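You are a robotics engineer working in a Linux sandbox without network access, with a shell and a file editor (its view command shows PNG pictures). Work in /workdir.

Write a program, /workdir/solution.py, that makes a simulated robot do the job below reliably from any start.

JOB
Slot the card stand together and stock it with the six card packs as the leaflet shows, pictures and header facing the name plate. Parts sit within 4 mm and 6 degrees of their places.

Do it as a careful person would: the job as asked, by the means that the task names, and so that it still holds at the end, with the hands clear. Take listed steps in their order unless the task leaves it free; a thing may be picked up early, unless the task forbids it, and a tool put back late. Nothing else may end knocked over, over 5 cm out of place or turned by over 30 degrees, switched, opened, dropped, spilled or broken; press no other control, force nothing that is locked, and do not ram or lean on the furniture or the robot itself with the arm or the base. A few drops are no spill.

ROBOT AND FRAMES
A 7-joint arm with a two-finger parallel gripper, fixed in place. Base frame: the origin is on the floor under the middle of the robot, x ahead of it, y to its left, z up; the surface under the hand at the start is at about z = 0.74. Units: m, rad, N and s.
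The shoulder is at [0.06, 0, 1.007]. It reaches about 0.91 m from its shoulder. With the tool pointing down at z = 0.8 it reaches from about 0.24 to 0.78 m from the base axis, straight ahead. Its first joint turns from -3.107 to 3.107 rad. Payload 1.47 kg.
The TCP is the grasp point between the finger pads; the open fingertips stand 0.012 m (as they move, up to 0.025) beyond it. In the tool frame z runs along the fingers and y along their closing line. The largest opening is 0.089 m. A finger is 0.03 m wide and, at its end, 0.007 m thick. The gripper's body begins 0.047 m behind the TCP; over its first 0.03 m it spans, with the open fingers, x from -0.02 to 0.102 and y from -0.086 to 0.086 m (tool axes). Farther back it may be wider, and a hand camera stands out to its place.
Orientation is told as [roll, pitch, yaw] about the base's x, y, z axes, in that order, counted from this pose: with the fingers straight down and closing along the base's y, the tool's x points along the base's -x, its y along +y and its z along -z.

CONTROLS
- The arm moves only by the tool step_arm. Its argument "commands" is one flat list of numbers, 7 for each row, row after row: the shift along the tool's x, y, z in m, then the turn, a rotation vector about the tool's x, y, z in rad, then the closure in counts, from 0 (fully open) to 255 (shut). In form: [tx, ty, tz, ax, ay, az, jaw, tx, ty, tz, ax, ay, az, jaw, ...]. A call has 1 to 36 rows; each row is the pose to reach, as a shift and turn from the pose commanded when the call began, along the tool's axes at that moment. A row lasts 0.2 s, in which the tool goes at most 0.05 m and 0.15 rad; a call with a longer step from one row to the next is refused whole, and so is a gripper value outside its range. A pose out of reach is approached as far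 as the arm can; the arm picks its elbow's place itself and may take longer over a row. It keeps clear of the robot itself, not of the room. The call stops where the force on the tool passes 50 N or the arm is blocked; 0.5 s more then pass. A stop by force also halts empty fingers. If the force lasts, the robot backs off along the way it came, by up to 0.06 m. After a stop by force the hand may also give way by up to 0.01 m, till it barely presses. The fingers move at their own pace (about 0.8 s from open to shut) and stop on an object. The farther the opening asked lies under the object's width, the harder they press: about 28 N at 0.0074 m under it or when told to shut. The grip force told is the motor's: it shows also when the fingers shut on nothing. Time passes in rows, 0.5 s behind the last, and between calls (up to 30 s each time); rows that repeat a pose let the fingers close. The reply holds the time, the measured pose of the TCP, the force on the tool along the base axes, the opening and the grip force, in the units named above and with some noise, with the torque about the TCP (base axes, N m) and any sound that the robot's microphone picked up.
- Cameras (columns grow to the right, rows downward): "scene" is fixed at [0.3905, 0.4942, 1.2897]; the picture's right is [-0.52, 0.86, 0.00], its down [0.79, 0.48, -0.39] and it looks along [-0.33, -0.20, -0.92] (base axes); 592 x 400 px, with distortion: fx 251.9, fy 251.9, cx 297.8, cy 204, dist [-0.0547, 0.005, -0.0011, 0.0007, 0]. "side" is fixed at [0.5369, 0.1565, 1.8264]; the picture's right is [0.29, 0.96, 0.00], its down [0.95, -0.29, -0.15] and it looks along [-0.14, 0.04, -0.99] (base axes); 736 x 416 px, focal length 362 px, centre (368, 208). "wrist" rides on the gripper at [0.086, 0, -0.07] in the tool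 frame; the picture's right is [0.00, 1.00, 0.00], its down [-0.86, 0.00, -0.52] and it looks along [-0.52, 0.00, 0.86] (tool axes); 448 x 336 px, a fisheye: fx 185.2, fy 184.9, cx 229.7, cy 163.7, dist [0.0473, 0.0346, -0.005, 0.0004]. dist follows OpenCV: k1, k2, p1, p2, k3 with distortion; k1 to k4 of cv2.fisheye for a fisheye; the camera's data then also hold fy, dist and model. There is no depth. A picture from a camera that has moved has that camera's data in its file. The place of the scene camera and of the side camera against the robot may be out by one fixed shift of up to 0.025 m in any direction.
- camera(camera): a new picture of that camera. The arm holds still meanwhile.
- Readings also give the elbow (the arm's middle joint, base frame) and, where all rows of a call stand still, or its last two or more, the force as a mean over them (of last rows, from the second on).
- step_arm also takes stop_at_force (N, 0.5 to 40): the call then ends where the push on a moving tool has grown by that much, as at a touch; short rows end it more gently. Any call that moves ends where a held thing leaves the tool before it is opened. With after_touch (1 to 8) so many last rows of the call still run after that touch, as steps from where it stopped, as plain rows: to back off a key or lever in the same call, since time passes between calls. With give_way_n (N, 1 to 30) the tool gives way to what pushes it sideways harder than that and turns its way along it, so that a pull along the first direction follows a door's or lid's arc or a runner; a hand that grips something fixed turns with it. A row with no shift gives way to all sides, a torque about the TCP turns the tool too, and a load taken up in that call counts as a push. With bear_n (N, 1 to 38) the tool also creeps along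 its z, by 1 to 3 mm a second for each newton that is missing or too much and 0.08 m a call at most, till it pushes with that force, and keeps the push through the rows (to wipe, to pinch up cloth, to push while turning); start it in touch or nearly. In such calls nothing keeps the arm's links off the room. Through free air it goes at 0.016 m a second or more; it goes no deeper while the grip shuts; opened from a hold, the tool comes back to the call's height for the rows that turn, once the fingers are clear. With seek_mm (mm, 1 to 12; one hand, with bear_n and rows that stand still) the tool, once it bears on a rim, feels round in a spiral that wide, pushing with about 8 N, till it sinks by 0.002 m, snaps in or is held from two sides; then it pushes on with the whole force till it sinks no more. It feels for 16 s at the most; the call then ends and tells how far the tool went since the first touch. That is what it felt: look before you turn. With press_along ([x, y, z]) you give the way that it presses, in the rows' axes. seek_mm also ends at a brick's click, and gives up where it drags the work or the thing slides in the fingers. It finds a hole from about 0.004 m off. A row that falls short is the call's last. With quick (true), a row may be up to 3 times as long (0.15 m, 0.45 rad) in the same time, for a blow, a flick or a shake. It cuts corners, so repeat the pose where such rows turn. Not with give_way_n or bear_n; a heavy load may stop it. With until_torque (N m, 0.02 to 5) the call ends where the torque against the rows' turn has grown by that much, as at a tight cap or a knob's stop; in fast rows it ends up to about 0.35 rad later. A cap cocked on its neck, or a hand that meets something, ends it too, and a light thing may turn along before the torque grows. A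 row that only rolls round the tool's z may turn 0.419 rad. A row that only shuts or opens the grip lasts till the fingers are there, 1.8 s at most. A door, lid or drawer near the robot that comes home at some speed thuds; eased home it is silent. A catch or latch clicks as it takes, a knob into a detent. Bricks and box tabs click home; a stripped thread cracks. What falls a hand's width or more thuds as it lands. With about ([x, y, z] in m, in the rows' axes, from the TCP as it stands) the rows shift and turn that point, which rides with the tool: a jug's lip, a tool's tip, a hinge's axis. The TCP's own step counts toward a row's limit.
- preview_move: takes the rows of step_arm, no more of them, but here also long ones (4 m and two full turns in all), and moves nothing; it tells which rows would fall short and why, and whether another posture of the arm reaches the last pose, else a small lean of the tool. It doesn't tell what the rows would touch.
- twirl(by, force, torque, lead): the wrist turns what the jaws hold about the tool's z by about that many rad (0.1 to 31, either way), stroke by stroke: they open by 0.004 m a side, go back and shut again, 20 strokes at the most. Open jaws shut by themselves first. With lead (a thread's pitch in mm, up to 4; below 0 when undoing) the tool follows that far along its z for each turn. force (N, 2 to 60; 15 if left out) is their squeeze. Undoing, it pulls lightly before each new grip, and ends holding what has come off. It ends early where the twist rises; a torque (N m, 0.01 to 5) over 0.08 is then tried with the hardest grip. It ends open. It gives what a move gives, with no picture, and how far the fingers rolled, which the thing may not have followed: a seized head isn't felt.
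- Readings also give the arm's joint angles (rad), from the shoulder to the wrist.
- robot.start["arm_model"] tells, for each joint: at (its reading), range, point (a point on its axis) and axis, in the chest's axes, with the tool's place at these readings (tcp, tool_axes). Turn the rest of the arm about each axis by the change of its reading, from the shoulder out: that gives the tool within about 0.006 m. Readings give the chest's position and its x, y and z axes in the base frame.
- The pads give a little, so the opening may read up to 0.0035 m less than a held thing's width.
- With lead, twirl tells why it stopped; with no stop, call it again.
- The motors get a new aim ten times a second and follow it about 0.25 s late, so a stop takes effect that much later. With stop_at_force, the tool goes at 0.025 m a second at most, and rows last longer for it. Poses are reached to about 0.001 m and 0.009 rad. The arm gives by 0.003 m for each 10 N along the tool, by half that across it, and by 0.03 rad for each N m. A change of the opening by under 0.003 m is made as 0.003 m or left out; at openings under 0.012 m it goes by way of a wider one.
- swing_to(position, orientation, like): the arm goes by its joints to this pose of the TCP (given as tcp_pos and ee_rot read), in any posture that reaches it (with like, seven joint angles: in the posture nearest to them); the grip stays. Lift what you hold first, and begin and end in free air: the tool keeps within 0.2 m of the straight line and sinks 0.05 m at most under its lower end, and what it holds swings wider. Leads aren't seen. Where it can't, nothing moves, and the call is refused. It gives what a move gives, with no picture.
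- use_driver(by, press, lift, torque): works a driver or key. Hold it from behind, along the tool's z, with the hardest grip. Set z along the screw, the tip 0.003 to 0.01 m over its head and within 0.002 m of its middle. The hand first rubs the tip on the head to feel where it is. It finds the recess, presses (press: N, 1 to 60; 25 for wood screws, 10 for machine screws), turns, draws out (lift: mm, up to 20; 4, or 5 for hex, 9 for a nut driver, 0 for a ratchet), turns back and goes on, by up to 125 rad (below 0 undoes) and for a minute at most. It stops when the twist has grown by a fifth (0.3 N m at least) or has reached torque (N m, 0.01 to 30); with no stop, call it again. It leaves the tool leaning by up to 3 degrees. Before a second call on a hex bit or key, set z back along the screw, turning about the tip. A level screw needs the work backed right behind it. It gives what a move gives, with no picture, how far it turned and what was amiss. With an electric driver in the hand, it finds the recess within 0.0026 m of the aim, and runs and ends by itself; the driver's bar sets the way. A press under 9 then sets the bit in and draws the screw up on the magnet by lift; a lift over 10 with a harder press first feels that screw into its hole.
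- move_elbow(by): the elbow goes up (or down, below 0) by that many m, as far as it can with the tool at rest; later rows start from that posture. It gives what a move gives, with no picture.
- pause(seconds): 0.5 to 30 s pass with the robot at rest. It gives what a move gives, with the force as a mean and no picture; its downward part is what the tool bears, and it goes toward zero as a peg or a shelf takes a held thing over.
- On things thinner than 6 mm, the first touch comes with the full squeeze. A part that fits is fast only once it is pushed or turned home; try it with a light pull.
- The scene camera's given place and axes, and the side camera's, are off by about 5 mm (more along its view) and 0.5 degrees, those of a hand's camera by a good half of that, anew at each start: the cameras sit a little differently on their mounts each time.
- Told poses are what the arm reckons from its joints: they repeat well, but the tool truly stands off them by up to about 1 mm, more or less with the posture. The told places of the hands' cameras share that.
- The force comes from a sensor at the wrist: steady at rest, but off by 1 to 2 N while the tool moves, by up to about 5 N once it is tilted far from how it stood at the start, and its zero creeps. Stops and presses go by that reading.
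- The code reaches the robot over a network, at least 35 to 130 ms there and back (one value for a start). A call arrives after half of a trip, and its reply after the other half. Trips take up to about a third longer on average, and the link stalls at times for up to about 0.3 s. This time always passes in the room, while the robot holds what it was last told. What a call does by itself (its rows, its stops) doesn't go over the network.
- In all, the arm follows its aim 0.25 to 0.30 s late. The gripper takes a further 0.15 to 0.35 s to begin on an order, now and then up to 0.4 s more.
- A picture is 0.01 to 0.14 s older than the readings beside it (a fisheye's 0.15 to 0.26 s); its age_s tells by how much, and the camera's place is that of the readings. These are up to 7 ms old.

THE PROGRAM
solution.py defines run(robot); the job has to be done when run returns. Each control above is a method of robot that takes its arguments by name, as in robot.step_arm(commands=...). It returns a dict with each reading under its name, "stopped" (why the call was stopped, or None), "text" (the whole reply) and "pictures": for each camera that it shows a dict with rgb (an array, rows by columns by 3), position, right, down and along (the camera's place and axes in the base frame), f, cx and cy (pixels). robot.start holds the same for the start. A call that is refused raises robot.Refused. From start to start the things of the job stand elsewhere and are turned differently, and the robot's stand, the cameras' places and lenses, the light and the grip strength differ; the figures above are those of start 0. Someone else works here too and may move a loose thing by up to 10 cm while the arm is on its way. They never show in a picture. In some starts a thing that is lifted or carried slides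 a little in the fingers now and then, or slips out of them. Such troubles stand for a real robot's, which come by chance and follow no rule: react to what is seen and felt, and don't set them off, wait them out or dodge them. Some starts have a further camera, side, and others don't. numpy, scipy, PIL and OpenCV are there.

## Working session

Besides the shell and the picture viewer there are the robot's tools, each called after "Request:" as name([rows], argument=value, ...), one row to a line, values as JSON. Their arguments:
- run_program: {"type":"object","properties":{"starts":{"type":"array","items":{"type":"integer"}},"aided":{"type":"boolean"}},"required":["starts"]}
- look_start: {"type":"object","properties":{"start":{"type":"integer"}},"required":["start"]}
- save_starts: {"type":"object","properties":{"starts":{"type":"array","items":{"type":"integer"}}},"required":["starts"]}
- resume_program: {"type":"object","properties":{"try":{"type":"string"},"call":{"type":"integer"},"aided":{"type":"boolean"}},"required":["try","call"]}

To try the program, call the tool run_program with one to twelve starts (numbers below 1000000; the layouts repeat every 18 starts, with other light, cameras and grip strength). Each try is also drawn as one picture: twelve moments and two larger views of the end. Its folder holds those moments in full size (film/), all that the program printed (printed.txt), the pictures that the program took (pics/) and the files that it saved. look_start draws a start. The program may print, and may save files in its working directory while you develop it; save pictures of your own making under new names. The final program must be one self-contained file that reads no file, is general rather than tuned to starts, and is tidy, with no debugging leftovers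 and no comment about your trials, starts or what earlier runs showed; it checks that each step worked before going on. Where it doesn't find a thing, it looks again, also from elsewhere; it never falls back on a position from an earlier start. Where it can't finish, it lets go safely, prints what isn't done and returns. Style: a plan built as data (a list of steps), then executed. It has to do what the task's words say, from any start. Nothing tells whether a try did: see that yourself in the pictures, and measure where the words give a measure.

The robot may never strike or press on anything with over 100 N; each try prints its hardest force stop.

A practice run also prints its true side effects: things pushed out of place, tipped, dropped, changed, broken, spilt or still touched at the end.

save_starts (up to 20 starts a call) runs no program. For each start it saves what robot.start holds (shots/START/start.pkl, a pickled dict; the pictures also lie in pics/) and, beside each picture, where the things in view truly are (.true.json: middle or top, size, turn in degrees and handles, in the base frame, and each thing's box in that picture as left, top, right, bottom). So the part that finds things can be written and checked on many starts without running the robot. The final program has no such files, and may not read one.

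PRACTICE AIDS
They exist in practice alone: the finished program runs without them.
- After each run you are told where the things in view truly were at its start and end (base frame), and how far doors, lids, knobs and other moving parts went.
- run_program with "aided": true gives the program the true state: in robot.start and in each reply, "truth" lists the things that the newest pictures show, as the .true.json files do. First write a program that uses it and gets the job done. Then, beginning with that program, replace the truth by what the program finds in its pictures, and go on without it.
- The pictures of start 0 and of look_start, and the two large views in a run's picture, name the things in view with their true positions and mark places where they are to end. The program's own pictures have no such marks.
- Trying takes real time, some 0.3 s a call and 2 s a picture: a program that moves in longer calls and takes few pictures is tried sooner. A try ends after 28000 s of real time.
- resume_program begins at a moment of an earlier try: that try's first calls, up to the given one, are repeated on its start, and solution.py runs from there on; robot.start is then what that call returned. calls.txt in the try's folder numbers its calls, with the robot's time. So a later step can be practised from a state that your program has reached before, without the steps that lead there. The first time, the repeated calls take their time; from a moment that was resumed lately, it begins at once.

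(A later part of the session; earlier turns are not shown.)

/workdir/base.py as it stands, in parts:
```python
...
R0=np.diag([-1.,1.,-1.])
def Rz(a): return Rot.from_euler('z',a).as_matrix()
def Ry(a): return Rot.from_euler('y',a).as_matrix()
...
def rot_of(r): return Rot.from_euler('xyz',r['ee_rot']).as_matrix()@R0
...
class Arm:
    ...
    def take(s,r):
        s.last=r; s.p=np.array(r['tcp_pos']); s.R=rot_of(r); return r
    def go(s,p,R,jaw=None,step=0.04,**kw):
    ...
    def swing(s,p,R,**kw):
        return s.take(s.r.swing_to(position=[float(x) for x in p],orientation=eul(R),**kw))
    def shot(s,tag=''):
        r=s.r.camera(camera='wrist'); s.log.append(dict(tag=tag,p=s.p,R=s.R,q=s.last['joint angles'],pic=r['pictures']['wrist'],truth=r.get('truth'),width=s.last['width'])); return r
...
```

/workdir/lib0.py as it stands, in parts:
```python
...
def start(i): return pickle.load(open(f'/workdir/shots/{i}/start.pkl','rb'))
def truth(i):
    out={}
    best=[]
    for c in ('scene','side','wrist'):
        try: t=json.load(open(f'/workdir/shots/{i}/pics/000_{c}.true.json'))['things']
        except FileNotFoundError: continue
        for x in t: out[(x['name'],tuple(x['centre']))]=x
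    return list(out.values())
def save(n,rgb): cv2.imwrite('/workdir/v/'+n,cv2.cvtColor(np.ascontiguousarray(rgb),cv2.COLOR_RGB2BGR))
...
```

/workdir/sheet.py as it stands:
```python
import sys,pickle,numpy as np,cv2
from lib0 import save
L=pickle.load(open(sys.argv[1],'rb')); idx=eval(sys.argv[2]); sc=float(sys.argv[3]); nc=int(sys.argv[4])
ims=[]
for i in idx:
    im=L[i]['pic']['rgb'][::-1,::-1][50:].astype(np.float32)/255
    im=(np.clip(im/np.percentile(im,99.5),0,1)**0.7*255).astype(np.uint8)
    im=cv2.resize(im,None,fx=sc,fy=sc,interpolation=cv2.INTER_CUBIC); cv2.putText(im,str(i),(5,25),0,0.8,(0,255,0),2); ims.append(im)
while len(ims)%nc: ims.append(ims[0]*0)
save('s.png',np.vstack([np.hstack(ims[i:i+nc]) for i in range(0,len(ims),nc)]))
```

```bash
cd /workdir; python3 -c "
from lib0 import *
from base import *
import os
ims=[]
for i in sorted(map(int,os.listdir('shots'))):
    s=start(i); w=s['pictures']['wrist']; R=rot_of(s); p=np.array(s['tcp_pos'])
    M=np.array([w['right'],w['down'],w['along']])
    T=truth(i); pl=[t for t in T if 'plinth' in t['name']]
    if i<6 or i>17: print(i,i%18,len(s['pictures']),(R.T@(w['position']-p)*1000).round(1),(M@R)[2].round(4),(M@R)[0].round(4),w['f'],w['cx'],w['cy'],w['dist'][0],s['pictures']['scene']['f'],pl and (pl[0]['centre'],pl[0]['yaw']),[(t['centre'],t['tilt']) for t in T if t['tilt']])
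    if i<18: ims.append(cv2.resize(w['rgb'][185:300,60:200],None,fx=2,fy=2))
save('s.png',np.vstack([np.hstack(ims[k:k+6]) for k in (0,6,12)]))
"
```

```text
0 0 3 [ 86.9  -0.6 -69. ] [-5.167e-01  6.000e-04  8.562e-01] [0.0012 1.     0.    ] 185.2 229.7 163.7 0.0473 251.9 ([0.458, 0.323, 0.755], 149.0) []
1 1 3 [ 86.8   0.  -68.5] [-0.5183  0.001   0.8552] [-5.0e-04  1.0e+00 -1.4e-03] 185.2 229.7 163.7 0.0473 230.6 ([0.249, 0.343, 0.755], -141.0) []
2 2 3 [ 85.6   0.6 -68.5] [-0.5171 -0.0014  0.8559] [-0.0011  1.      0.0011] 185.2 229.7 163.7 0.0473 230.6 ([0.53, 0.276, 0.755], -45.0) [([0.731, -0.146, 0.75], 90)]
3 3 3 [ 85.5  -0.6 -68.7] [-5.171e-01  1.000e-04  8.559e-01] [-0.0014  1.     -0.001 ] 185.2 229.7 163.7 0.0473 319.6 ([0.46, 0.205, 0.755], -45.0) []
4 4 3 [ 86.1   0.3 -68.6] [-5.188e-01  4.000e-04  8.549e-01] [ 1.e-04  1.e+00 -5.e-04] 185.2 229.7 163.7 0.0473 300.7 ([0.495, 0.265, 0.755], 56.0) []
5 5 3 [ 85.9  -0.6 -68.4] [-5.175e-01  2.000e-04  8.558e-01] [6.e-04 1.e+00 1.e-04] 185.2 229.7 163.7 0.0473 268.0 ([0.395, 0.319, 0.755], -155.0) []
18 0 3 [ 86.4  -0.4 -68.9] [-0.5167 -0.001   0.8562] [-6.e-04  1.e+00  8.e-04] 185.2 229.7 163.7 0.0473 260.7 ([0.458, 0.323, 0.755], 149.0) []
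20 2 3 [ 86.8   0.6 -68.9] [-5.161e-01  8.000e-04  8.565e-01] [ 1.e-04  1.e+00 -8.e-04] 185.2 229.7 163.7 0.0473 286.9 ([0.53, 0.276, 0.755], -45.0) [([0.731, -0.146, 0.75], 90)]
26 8 3 [ 86.8   0.1 -68.6] [-5.181e-01  5.000e-04  8.553e-01] [ 2.e-04  1.e+00 -3.e-04] 185.2 229.7 163.7 0.0473 258.6 ([0.448, 0.146, 0.755], 78.0) [([0.766, -0.183, 0.753], 93)]
28 10 3 [ 85.9  -0.2 -68.9] [-5.179e-01  5.000e-04  8.554e-01] [1.4e-03 1.0e+00 3.0e-04] 185.2 229.7 163.7 0.0473 266.0 ([0.437, 0.243, 0.755], -129.0) [([0.699, -0.126, 0.783], 8)]
34 16 3 [ 86.1   0.4 -68.8] [-0.5153 -0.0023  0.857 ] [-0.0029  1.      0.001 ] 185.2 229.7 163.7 0.0473 258.0 ([0.524, -0.015, 0.755], -90.0) [([0.42, -0.453, 0.75], 90), ([0.551, -0.456, 0.75], 90)]
1000 10 3 [ 86.    0.  -68.9] [-0.5173  0.0013  0.8558] [ 5.0e-04  1.0e+00 -1.2e-03] 185.2 229.7 163.7 0.0473 230.6 ([0.437, 0.243, 0.755], -129.0) [([0.699, -0.126, 0.783], 8)]
1001 11 3 [ 86.5  -0.9 -68.5] [-5.167e-01  3.000e-04  8.562e-01] [ 2.e-04  1.e+00 -1.e-04] 185.2 229.7 163.7 0.0473 298.8 ([0.493, 0.207, 0.755], -138.0) []
5003 17 3 [ 86.3   0.7 -68.8] [-0.5162  0.0015  0.8565] [ 0.0015  1.     -0.001 ] 185.2 229.7 163.7 0.0473 262.0 ([0.554, 0.123, 0.755], 143.0) []
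77777 17 3 [ 85.9  -0.4 -68.6] [-0.517  -0.0011  0.856 ] [-1.7e-03  1.0e+00  4.0e-04] 185.2 229.7 163.7 0.0473 297.7 ([0.554, 0.123, 0.755], 143.0) []
123456 12 3 [ 85.9  -0.7 -68.1] [-0.5175  0.0009  0.8557] [-6.0e-04  1.0e+00 -1.4e-03] 185.2 229.7 163.7 0.0473 269.3 ([0.371, 0.22, 0.755], 84.0) []
654321 3 3 [ 85.4  -0.5 -68.1] [-0.5184  0.001   0.8551] [-1.0e-04  1.0e+00 -1.2e-03] 185.2 229.7 163.7 0.0473 282.8 ([0.46, 0.205, 0.755], -45.0) []
999999 9 3 [ 86.5   0.5 -68.5] [-0.5174 -0.0016  0.8558] [-2.2e-03  1.0e+00  7.0e-04] 185.2 229.7 163.7 0.0473 271.7 ([0.486, 0.257, 0.755], 54.0) []
```

View /workdir/v/s.png

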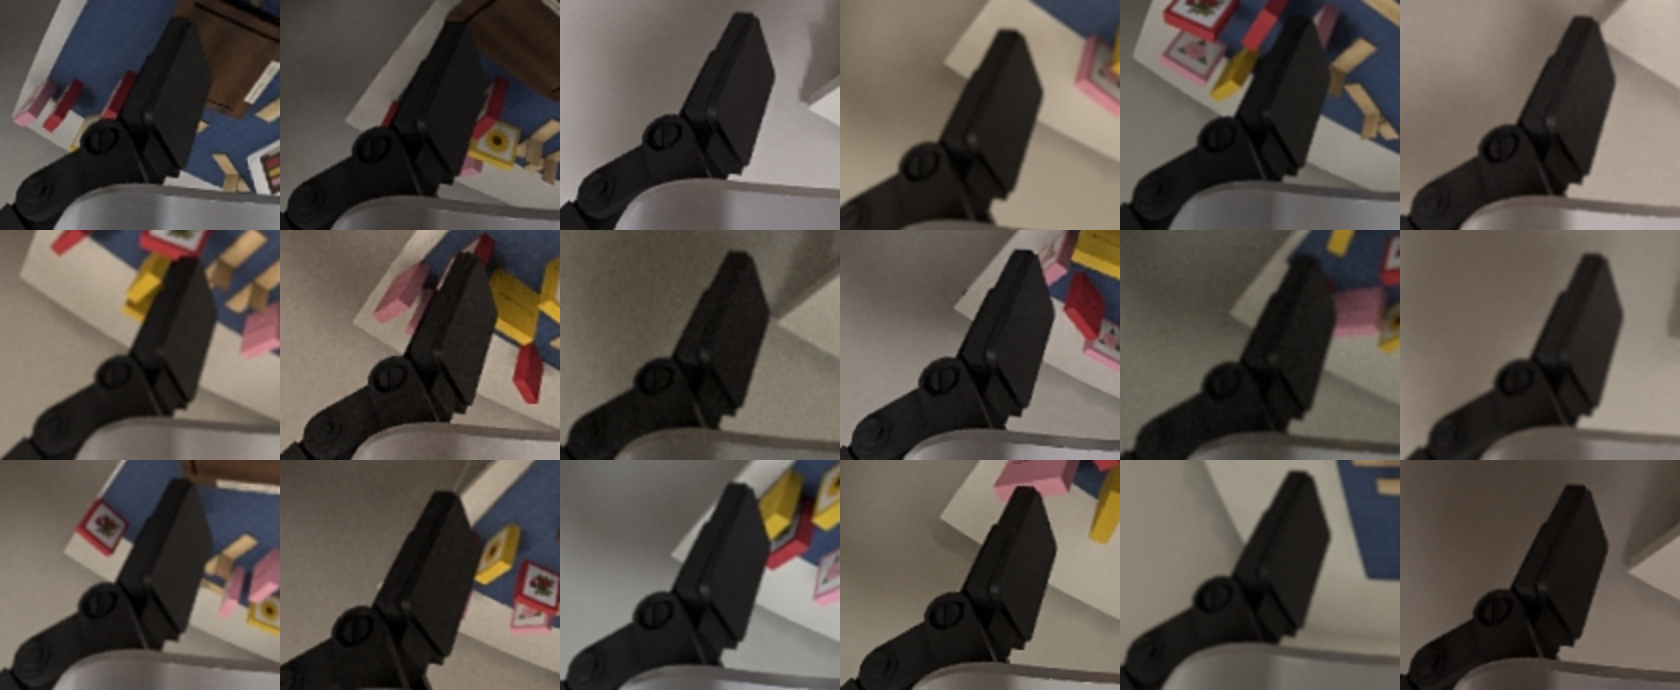

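```bash
cd /workdir; python3 -c "
from lib0 import *
L=pickle.load(open('runs/004_start3/log.pkl','rb'))
for l in L[::2]:
    w=l['pic']; R=l['R']; p=l['p']; M=np.array([w['right'],w['down'],w['along']])
    print((R.T@(w['position']-p)*1000).round(1),(M@R)[2].round(4),(M@R)[0].round(4),w['age_s'])
"; python3 sheet.py runs/004_start3/log.pkl "[22,23,24,25]" 2 2
```

```text
[ 85.9  -0.4 -68.5] [-0.5177 -0.0013  0.8555] [-0.001  1.     0.001] 0.238
[ 85.6  -0.5 -69.1] [-0.5198 -0.001   0.8543] [-1.2e-03  1.0e+00  3.0e-04] 0.232
[ 85.2  -0.3 -68.7] [-5.172e-01  3.000e-04  8.559e-01] [-0.0023  1.0001 -0.0017] 0.225
[ 87.   -0.2 -68.9] [-0.5202 -0.0033  0.8539] [-0.0017  1.      0.0028] 0.25
[ 87.   -0.7 -68.9] [-5.182e-01 -8.000e-04  8.553e-01] [-1.4000e-03  1.0001e+00  1.0000e-04] 0.24
[ 86.6  -0.8 -68.8] [-0.5174 -0.0023  0.8557] [-0.0016  1.0001  0.0018] 0.25
[ 85.6  -0.6 -68.7] [-5.165e-01  7.000e-04  8.562e-01] [-0.0024  1.     -0.0023] 0.249
[ 87.1  -0.8 -68.9] [-0.5172 -0.0027  0.8559] [-0.0022  1.      0.0018] 0.252
[ 87.    0.2 -68.8] [-0.517  -0.0024  0.8561] [-0.002   1.      0.0014] 0.245
[ 86.1  -0.6 -68.5] [-5.182e-01 -3.000e-04  8.553e-01] [-0.0027  1.     -0.0014] 0.253
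[ 85.4  -0.2 -69. ] [-5.174e-01  2.000e-04  8.558e-01] [-1.2e-03  1.0e+00 -9.0e-04] 0.229
[ 86.6  -0.9 -68.9] [-0.518  -0.0023  0.8554] [-0.0025  1.      0.0012] 0.246
[ 85.5  -0.3 -68.8] [-5.176e-01 -8.000e-04  8.557e-01] [-0.0036  1.     -0.0013] 0.242
```

View /workdir/v/s.png

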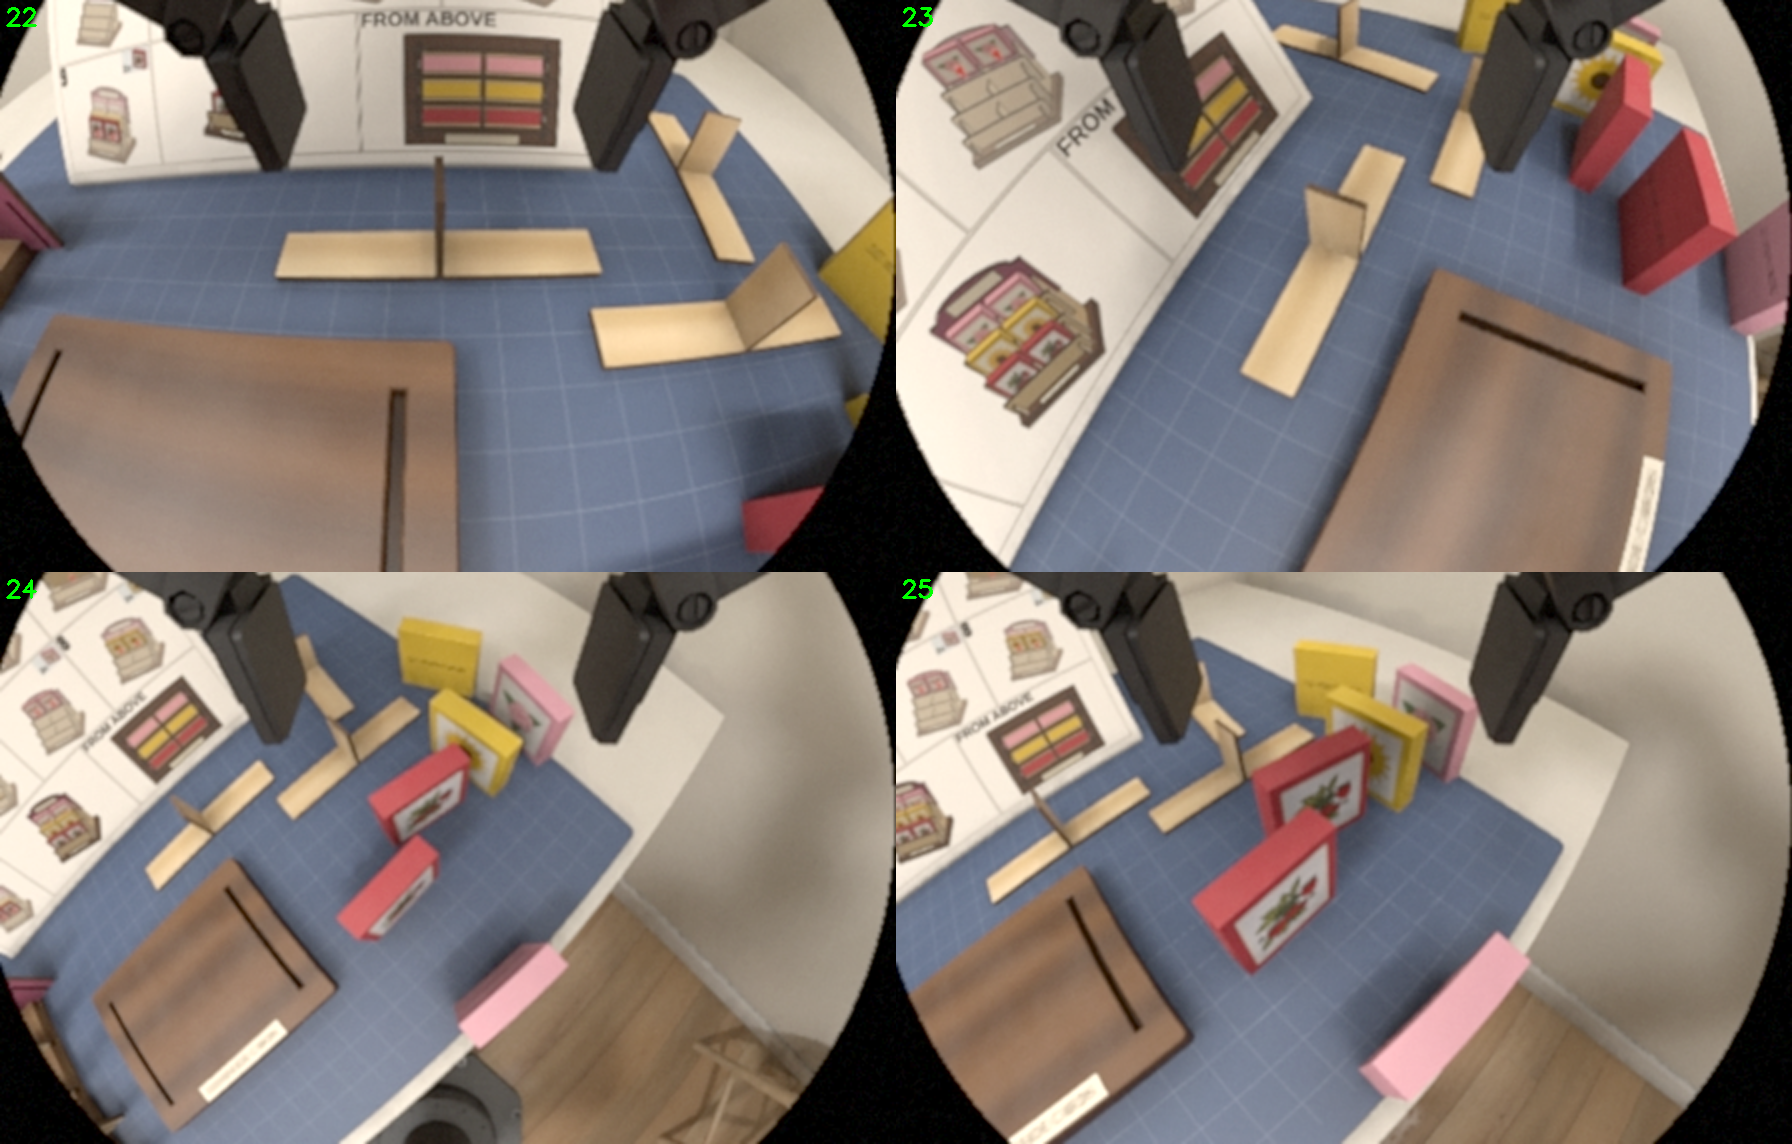

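```bash
cd /workdir; cat >> base.py <<'E'
def scene(a,tag):
    r=a.r.camera(camera='scene'); a.log.append(dict(tag=tag,p=a.p,R=a.R,q=a.last['joint angles'],pic=r['pictures']['scene'],width=a.last['width']))
def hold(a,jaw=None,n=3):
    if jaw is not None: a.jaw=jaw
    return a.take(a.r.step_arm(commands=[0,0,0,0,0,0,float(a.jaw)]*n))
def down(yaw,tilt=0): return Rz(yaw)@Ry(tilt)@R0
E
cat base.py > solution.py; cat >> solution.py <<'E'
def run(robot):
    a=Arm(robot); D=np.radians
    np.set_printoptions(suppress=True,precision=4,linewidth=200)
    S=robot.start['pictures']['scene']; C=np.array(S['position'])
    def off():
        w=a.shot('off')['pictures']['wrist']; M=np.array([w['right'],w['down'],w['along']])
        print('   off',(a.R.T@(w['position']-a.p)*1000).round(1),(M@a.R)[2],(M@a.R)[0],w['position'],a.p,a.last['ee_rot'])
    for j in (40,80,120,160,190,210,225,240,255,0):
        r=hold(a,j); print(j,r['width'],r['grip_force'],r['t'])
    off()
    for yaw in (45,135,-45):
        a.swing([0.4,0.25,1.0],down(D(yaw))); off(); off(); a.take(robot.pause(seconds=1)); off(); hold(a); off()
    def Rshow(k):
        z=np.array(S['down']); y=-np.array(S['along']); z=z-y*(y@z); R=np.array([np.cross(y,z),y,z]).T
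        return Rot.from_matrix(R).as_matrix()@Rz(k)
    for k in (0,np.pi/2):
        try:
            a.swing(C+0.27*np.array(S['along'])+0.09*np.array(S['down']),Rshow(k))
        except robot.Refused as e: print(e); continue
        for j in (0,120,200,255):
            hold(a,j); scene(a,'grip')
    s=np.sqrt(.5); ex=np.array([s,-s,0]); n=np.array([s,s,0]); ez=np.array([0,0,1.])
    o=np.array([0.1982,0.2970,0.752])
    for name,u,x,z,dz in (('side1',.140,.019,.116,-0.04),('side2',.195,.019,.116,-0.04),('low',0,0,.043,-0.01),('tall',.045,0,.075,-0.025),('head',.25,0,.125,-0.05)):
        p=o+u*n+x*ex+z*ez; R=down(D(-45))
        hold(a,190)
        a.swing(p+0.19*ez,R); a.go(p+0.19*ez,R); a.shot(name); a.go(p+0.08*ez,R); a.shot(name); a.go(p+0.03*ez,R); a.go(p,R,stop_at_force=6); a.shot(name)
        r=hold(a,255); print(name,r['width'],r['grip_force'],r['ft_force'],r['wrist_torque'],a.p-p); a.shot(name)
        r=a.go(p+0.02*ez,R,step=0.005); print(r['ft_force']); r=a.go(p+0.19*ez,R); r=hold(a); print(r['ft_force'],r['width']); a.shot(name)
        try:
            a.swing(C+0.22*np.array(S['along'])+dz*np.array(S['down']),Rshow(0)); hold(a); scene(a,name+'S'); a.shot(name)
            a.go(C+0.18*np.array(S['along'])+dz*np.array(S['down']),Rshow(0)); hold(a); scene(a,name+'S')
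            a.go(a.p,Rshow(0.5)); hold(a); scene(a,name+'S')
        except robot.Refused as e: print(e)
        a.swing(p+0.19*ez,R); a.go(p+0.04*ez,R); a.go(p+0.04*ez,R); r=a.go(p-0.002*ez,R,stop_at_force=6); print('back',a.p-p,r['ft_force'])
        hold(a,190); a.go(p+0.19*ez,R)
    print([(i,l['tag']) for i,l in enumerate(a.log)])
    pickle.dump(a.log,open('log.pkl','wb'))
E
```

```text
(no output)
```

Request:
run_program(starts=[3], aided=true)

```text
start 3: the program ran to its end; ended at 226 s after 205 calls; force stops 0; side effects: stand side right on the floor; picture: runs/006_start3/film.png
truly, at the start (base frame, m): stand plinth middle [0.46, 0.205, 0.755], turned -45.0 degrees; stepped side middle [0.295, 0.393, 0.824], turned -135.0 degrees; stepped side middle [0.338, 0.437, 0.824], turned -135.0 degrees; low rail middle [0.198, 0.297, 0.771], turned -45.0 degrees; tall rail middle [0.23, 0.329, 0.788], turned -45.0 degrees; tall rail middle [0.262, 0.361, 0.788], turned -45.0 degrees; header panel middle [0.375, 0.474, 0.814], turned -45.0 degrees; divided shelf middle [0.693, 0.085, 0.772], turned -45.0 degrees; strawberry card pack middle [0.555, 0.032, 0.784], turned -42.0 degrees; strawberry card pack middle [0.631, 0.012, 0.784], turned -53.0 degrees; divided shelf middle [0.803, 0.147, 0.772], turned -142.0 degrees; sunflower card pack middle [0.783, -0.002, 0.784], turned 73.0 degrees; sunflower card pack middle [0.681, -0.029, 0.784], turned -131.0 degrees; divided shelf middle [0.62, 0.226, 0.772], turned 136.0 degrees; rose card pack middle [0.485, -0.048, 0.784], turned -49.0 degrees; rose card pack middle [0.718, -0.082, 0.784], turned -145.0 degrees
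truly, at the end (base frame, m): stand plinth middle [0.46, 0.205, 0.755], turned -45.0 degrees; stepped side middle [0.295, 0.394, 0.824], turned -135.0 degrees; stepped side middle [-0.448, 0.407, 0.006], turned -115.0 degrees; low rail middle [0.198, 0.298, 0.771], turned -45.0 degrees; tall rail middle [0.228, 0.328, 0.788], turned -45.0 degrees; tall rail middle [0.262, 0.361, 0.788], turned -45.0 degrees; header panel middle [0.378, 0.477, 0.814], turned -45.0 degrees; divided shelf middle [0.693, 0.085, 0.772], turned -45.0 degrees; strawberry card pack middle [0.555, 0.032, 0.784], turned -42.0 degrees; strawberry card pack middle [0.631, 0.012, 0.784], turned -53.0 degrees; divided shelf middle [0.803, 0.147, 0.772], turned -142.0 degrees; sunflower card pack middle [0.783, -0.002, 0.784], turned 73.0 degrees; sunflower card pack middle [0.681, -0.029, 0.784], turned -131.0 degrees; divided shelf middle [0.62, 0.226, 0.772], turned 136.0 degrees; rose card pack middle [0.485, -0.048, 0.784], turned -49.0 degrees; rose card pack middle [0.718, -0.082, 0.784], turned -145.0 degrees
ee_rot: [0.0, 0.0, -0.784]
ft_force: [-0.3, -0.2, 0.5]
wrist_torque: [-0.02, -0.09, 0.0]
width: 0.0049
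grip_force: 21.6
joint angles: [1.335, -0.168, -0.211, 2.74, -0.065, 0.565, -1.176]
elbow: [0.0712, -0.0011, 1.3041]
joints allow a turn about the tool's 
back [0.0007 0.0009 0.0149] [-0.3, -0.2, 0.5]
tall 0.0049 21.2 [-0.8, -0.8, -0.2] [-0.11, 0.02, -0.06] [0.0001 0.0002 0.0004]
[0.0, 0.1, -0.5]
[-0.1, -0.4, -0.6] 0.0049
back [-0.      0.0004  0.0002] [-0.5, -1.1, 3.3]
head 0.0049 21.7 [-0.1, 0.0, 0.2] [0.02, -0.03, 0.0] [ 0.0002 -0.0004 -0.0005]
[0.0, -0.3, -0.8]
go [0.375 0.474 1.067] [0.3751 0.4731 1.0647] stopped in row 5: the held thing left the tool; the commanded pose is now the measured one t: 206.4
tcp_pos: [0.3751, 0.4731, 1.0647]
ee_rot: [-0.004, -0.002, -0.786]
ft_force: [-0.1, -0.1, -0.5]
wrist_torque: [0.0, 0.0, 0.0]
width: 0.0
grip_force: 18.9
joint angles: [0.813, 0.339, 0.222, 1.332, -0.073, 1.484, -1.328]
elbow: [0.152, 0.1141, 1.2661]
joints allow a turn about the tool's z o
[0.3, 0.0, -0.2] 0.0
go [0.375 0.474 0.875] [0.3752 0.474  0.9005] stopped in row 2: the force on the tool changed by as much as was asked; the commanded pose now lies on the row's line, as far along as the tool got t: 222.7
tcp_pos: [0.3752, 0.474, 0.9005]
ee_rot: [-0.002, -0.007, -0.784]
ft_force: [-0.2, -0.4, 1.3]
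wrist_torque: [0.03, -0.06, 0.0]
width: 0.0
grip_force: 18.2
joint angles: [0.827, 0.398, 0.185, 1.719, -0.091, 1.035, -1.312]
elbow: [0.162, 0.125, 1.2571]
joints allow a turn about the tool's z o
back [0.0002 0.0002 0.0235] [-0.2, -0.4, 1.3]
[(0, 'off'), (1, 'off'), (2, 'off'), (3, 'off'), (4, 'off'), (5, 'off'), (6, 'off'), (7, 'off'), (8, 'off'), (9, 'off'), (10, 'off'), (11, 'off'), (12, 'off'), (13, 'grip'), (14, 'grip'), (15, 'grip'), (16, 'grip'), (17, 'grip'), (18, 'grip'), (19, 'grip'), (20, 'grip'), (21, 'side1'), (22, 'side1'), (23, 'side1'), (24, 'side1'), (25, 'side1'), (26, 'side1S'), (27, 'side1'), (28, 'side1S'), (29, 'side1S'), (30, 'side2'), (31, 'side2'), (32, 'side2'), (33, 'side2'), (34, 'side2'), (35, 'side2S'), (36, 'side2'), (37, 'side2S'), (38, 'side2S'), (39, 'low'), (40, 'low'), (41, 'low'), (42, 'low'), (43, 'low'), (44, 'lowS'), (45, 'low'), (46, 'lowS'), (47, 'lowS'), (48, 'tall'), (49, 'tall'), (50, 'tall'), (51, 'tall'), (52, 'tall'), (53, 'tallS'), (54, 'tall'), (55, 'tallS'), (56, 'tallS'), (57, 'head'), (58, 'head'), (59, 'head'), (60, 'head'), (61, 'head'), (62, 'headS'), (63, 'head'), (64, 'headS'), (65, 'headS')]
```

```bash
cd /workdir; grep -v -E "^(tcp_pos|ee_rot|ft_force|wrist_t|width|grip_f|joint|elbow|chest)" runs/006_start3/printed.txt | cut -c1-260 | head -60; sed -i "s/\[::-1,::-1\]\[50:\]/[::-1,::-1][50:] if L[i]['pic']['model']=='fisheye' else L[i]['pic']['rgb']/; s/^    im=L\(.*\)\.astype(np.float32)\/255/    im=(L\1).astype(np.float32)\/255/" sheet.py; python3 sheet.py runs/006_start3/log.pkl "[13,14,16,17,20,28,46,55,37]" 1.1 3
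```

```text
40 0.0749 0.1 1.8
80 0.0609 0.0 3.5
120 0.0469 0.1 5.4
160 0.0329 0.3 7.1
190 0.0227 0.1 8.7
210 0.0161 0.0 10.4
225 0.0109 0.0 11.9
240 0.0056 0.0 13.5
255 0.0 18.8 15.2
0 0.0889 0.1 17.5
   off [ 85.6  -0.6 -68.7] [-0.517  -0.0006  0.856 ] [-0.0031  1.     -0.0012] [0.3619 0.007  1.0915] [0.4476 0.0076 1.023 ] [-0.002, -0.002, 0.002]
   off [ 86.4  -0.3 -68.7] [-0.519  -0.0008  0.8549] [-0.002   1.     -0.0002] [0.3394 0.1892 1.0687] [0.4003 0.2503 0.9998] [-0.002, 0.002, 0.785]
   off [ 86.3  -0.2 -68.6] [-0.5195 -0.0011  0.8546] [-0.0031  1.     -0.0007] [0.3394 0.1893 1.0686] [0.4003 0.2503 0.9998] [-0.002, 0.002, 0.785]
   off [ 86.3  -0.5 -68.8] [-0.518  -0.0014  0.8554] [-0.0014  1.      0.0007] [0.3394 0.1891 1.0685] [0.4003 0.2503 0.9997] [0.0, 0.0, 0.782]
   off [ 86.3  -0.5 -68.8] [-0.518  -0.0014  0.8554] [-0.0013  1.0001  0.0007] [0.3394 0.1891 1.0685] [0.4003 0.2503 0.9997] [0.0, 0.0, 0.782]
   off [ 86.9   0.2 -68.7] [-0.5163 -0.0008  0.8564] [-0.0008  1.      0.0004] [0.4614 0.1881 1.0688] [0.4002 0.2498 1.0001] [-0.002, 0.0, 2.356]
   off [ 86.8   0.1 -68.7] [-0.5162 -0.0006  0.8565] [-0.0005  1.      0.0004] [0.4614 0.1882 1.0688] [0.4002 0.2498 1.0001] [-0.002, 0.0, 2.356]
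   off [ 87.    0.2 -68.8] [-0.5162 -0.0015  0.8565] [-0.0022  1.      0.0004] [0.4614 0.1882 1.0688] [0.4    0.2498 1.    ] [-0.002, 0.0, 2.358]
   off [ 87.    0.2 -68.7] [-0.5162 -0.0015  0.8565] [-0.0022  1.      0.0004] [0.4614 0.1882 1.0688] [0.4    0.2498 1.0001] [-0.002, 0.0, 2.358]
   off [ 85.6  -0.2 -68.5] [-0.5185  0.0001  0.855 ] [-0.0028  1.     -0.0019] [0.339  0.3106 1.0684] [0.3998 0.2506 0.9997] [0.005, 0.002, -0.785]
   off [ 85.6  -0.2 -68.5] [-0.5187 -0.      0.8549] [-0.0031  1.     -0.0019] [0.339  0.3106 1.0684] [0.3998 0.2506 0.9997] [0.005, 0.002, -0.785]
   off [ 85.6  -0.2 -68.4] [-0.5186  0.0008  0.855 ] [-0.0018  1.     -0.0021] [0.3391 0.3106 1.0685] [0.3998 0.2505 0.9999] [0.005, 0.002, -0.787]
   off [ 85.6  -0.3 -68.4] [-0.5186  0.0008  0.855 ] [-0.0018  1.     -0.0021] [0.339  0.3106 1.0685] [0.3998 0.2505 0.9999] [0.005, 0.002, -0.787]
side1 0.0049 22.0 [0.0, -1.1, 0.1] [0.0, 0.07, 0.05] [ 0.0002 -0.0004  0.0003]
[0.1, -0.2, -0.3]
[-0.1, 0.0, -0.5] 0.0049
back [ 0.0006 -0.0002  0.0004] [-0.8, -1.2, 4.3]
side2 0.0053 21.9 [0.2, -0.5, 0.1] [0.03, 0.02, 0.01] [ 0.0005 -0.0009 -0.0007]
[0.1, -0.1, -0.7]
[-0.2, -0.2, -0.9] 0.0049
go [0.35  0.421 0.908] [0.3451 0.4254 0.9084] None 
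back [ 0.0003 -0.0005 -0.0019] [0.2, -0.3, 0.3]
low 0.0049 21.2 [-0.7, -1.2, 0.5] [0.02, 0.05, 0.03] [0.0001 0.0001 0.    ]
[0.0, -0.5, -0.4]
[0.0, -0.3, -0.5] 0.0049
go [0.198 0.297 0.793] [0.1989 0.2979 0.8099] stopped in row 2: the force on the tool changed by as much as was asked; the commanded pose now lies on the row's line, as far along as the tool got t: 156.2
back [0.0007 0.0009 0.0149] [-0.3, -0.2, 0.5]
tall 0.0049 21.2 [-0.8, -0.8, -0.2] [-0.11, 0.02, -0.06] [0.0001 0.0002 0.0004]
[0.0, 0.1, -0.5]
[-0.1, -0.4, -0.6] 0.0049
back [-0.      0.0004  0.0002] [-0.5, -1.1, 3.3]
head 0.0049 21.7 [-0.1, 0.0, 0.2] [0.02, -0.03, 0.0] [ 0.0002 -0.0004 -0.0005]
[0.0, -0.3, -0.8]
go [0.375 0.474 1.067] [0.3751 0.4731 1.0647] stopped in row 5: the held thing left the tool; the commanded pose is now the measured one t: 206.4
[0.3, 0.0, -0.2] 0.0
go [0.375 0.474 0.875] [0.3752 0.474  0.9005] stopped in row 2: the force on the tool changed by as much as was asked; the commanded pose now lies on the row's line, as far along as the tool got t: 222.7
back [0.0002 0.0002 0.0235] [-0.2, -0.4, 1.3]
[(0, 'off'), (1, 'off'), (2, 'off'), (3, 'off'), (4, 'off'), (5, 'off'), (6, 'off'), (7, 'off'), (8, 'off'), (9, 'off'), (10, 'off'), (11, 'off'), (12, 'off'), (13, 'grip'), (14, 'grip'), (15, 'grip'), (16, 'grip'), (17, 'grip'), (18, 'grip'), (19, 'grip'), (2
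```

View /workdir/v/s.png

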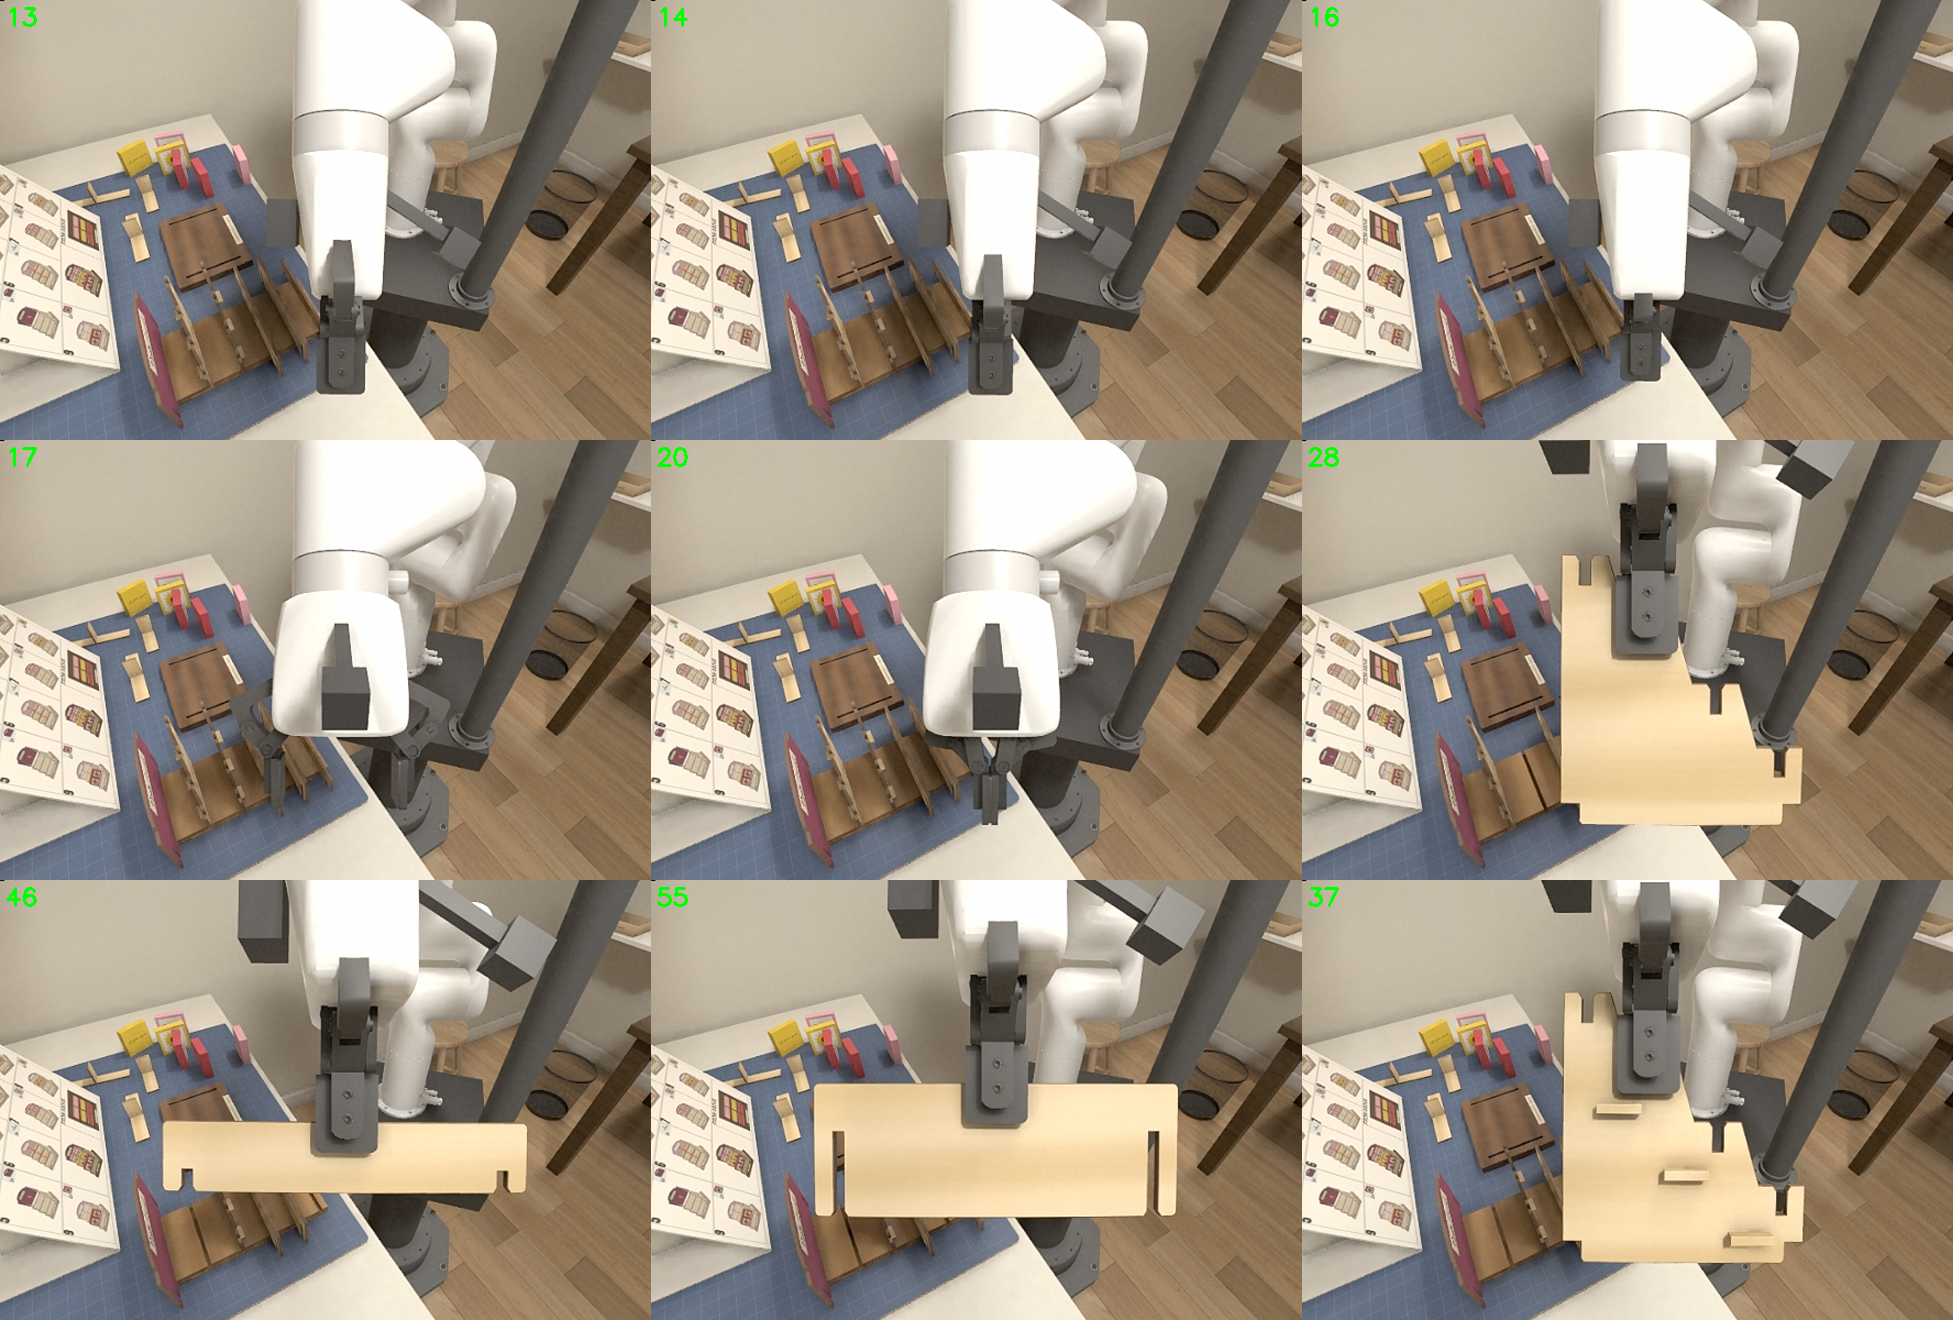

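```bash
cd /workdir; ls runs/006_start3 runs/006_start3/film; sed -n '95,125p;180,195p' runs/006_start3/calls.txt | tr '\n' ';'; python3 sheet.py runs/006_start3/log.pkl "[25,27,34,36,43,45,60,61,63]" 1.3 3; python3 -c "
import pickle
L=pickle.load(open('runs/006_start3/log.pkl','rb'))
for i in (25,26,29,30,34,35,37,38,39,60,61): print(i,L[i]['tag'],L[i]['q'],L[i]['width'])"
```

```text
runs/006_start3:
calls.txt
film
film.png
log.pkl
pics
printed.txt
solution.py

runs/006_start3/film:
00_0s.png
01_28s.png
02_44s.png
03_55s.png
04_70s.png
05_83s.png
06_111s.png
07_129s.png
08_147s.png
09_177s.png
10_203s.png
11_226s.png
95 107.4 s step_arm;96 107.5 s camera;97 109.3 s swing_to;98 110.5 s step_arm;99 110.6 s camera;100 110.8 s camera;101 111.8 s step_arm;102 113.1 s step_arm;103 113.2 s camera;104 114.7 s step_arm;105 115.9 s step_arm;106 116.0 s camera;107 117.5 s swing_to;108 119.4 s step_arm;109 120.3 s step_arm;110 122.6 s step_arm;111 124.4 s step_arm;112 126.1 s step_arm;113 127.4 s step_arm;114 129.2 s swing_to;115 130.0 s step_arm;116 130.1 s camera;117 131.6 s step_arm;118 131.7 s camera;119 132.7 s step_arm;120 134.6 s step_arm;121 134.7 s camera;122 136.6 s step_arm;123 136.7 s camera;124 138.4 s step_arm;125 140.0 s step_arm;180 198.1 s camera;181 199.1 s step_arm;182 201.0 s step_arm;183 201.1 s camera;184 203.0 s step_arm;185 203.1 s camera;186 204.8 s step_arm;187 206.4 s step_arm;188 207.7 s step_arm;189 207.8 s camera;190 209.8 s swing_to;191 211.0 s step_arm;192 211.1 s camera;193 211.2 s camera;194 212.4 s step_arm;195 213.7 s step_arm;25 side1 [0.67, -0.084, 0.302, 1.871, 0.03, 1.349, -1.389] 0.0049
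26 side1S [1.639, -0.581, -0.218, 2.281, 0.246, 0.742, -2.119] 0.0049
29 side1S [1.543, -0.475, -0.122, 2.142, 0.323, 0.787, -1.641] 0.0049
30 side2 [0.983, 0.113, -0.014, 1.646, 0.003, 1.388, -1.389] 0.0227
34 side2 [0.927, 0.108, 0.049, 1.651, -0.01, 1.381, -1.375] 0.0049
35 side2S [1.641, -0.583, -0.22, 2.285, 0.25, 0.74, -2.117] 0.0049
37 side2S [1.653, -0.482, -0.206, 2.138, 0.255, 0.778, -2.086] 0.0049
38 side2S [1.546, -0.471, -0.124, 2.135, 0.323, 0.792, -1.648] 0.0049
39 low [1.353, -0.51, -0.188, 2.456, -0.094, 1.192, -1.133] 0.0227
60 head [0.82, 0.426, 0.187, 1.752, -0.086, 0.974, -1.319] 0.0049
61 head [0.813, 0.339, 0.222, 1.332, -0.075, 1.484, -1.328] 0.0
```

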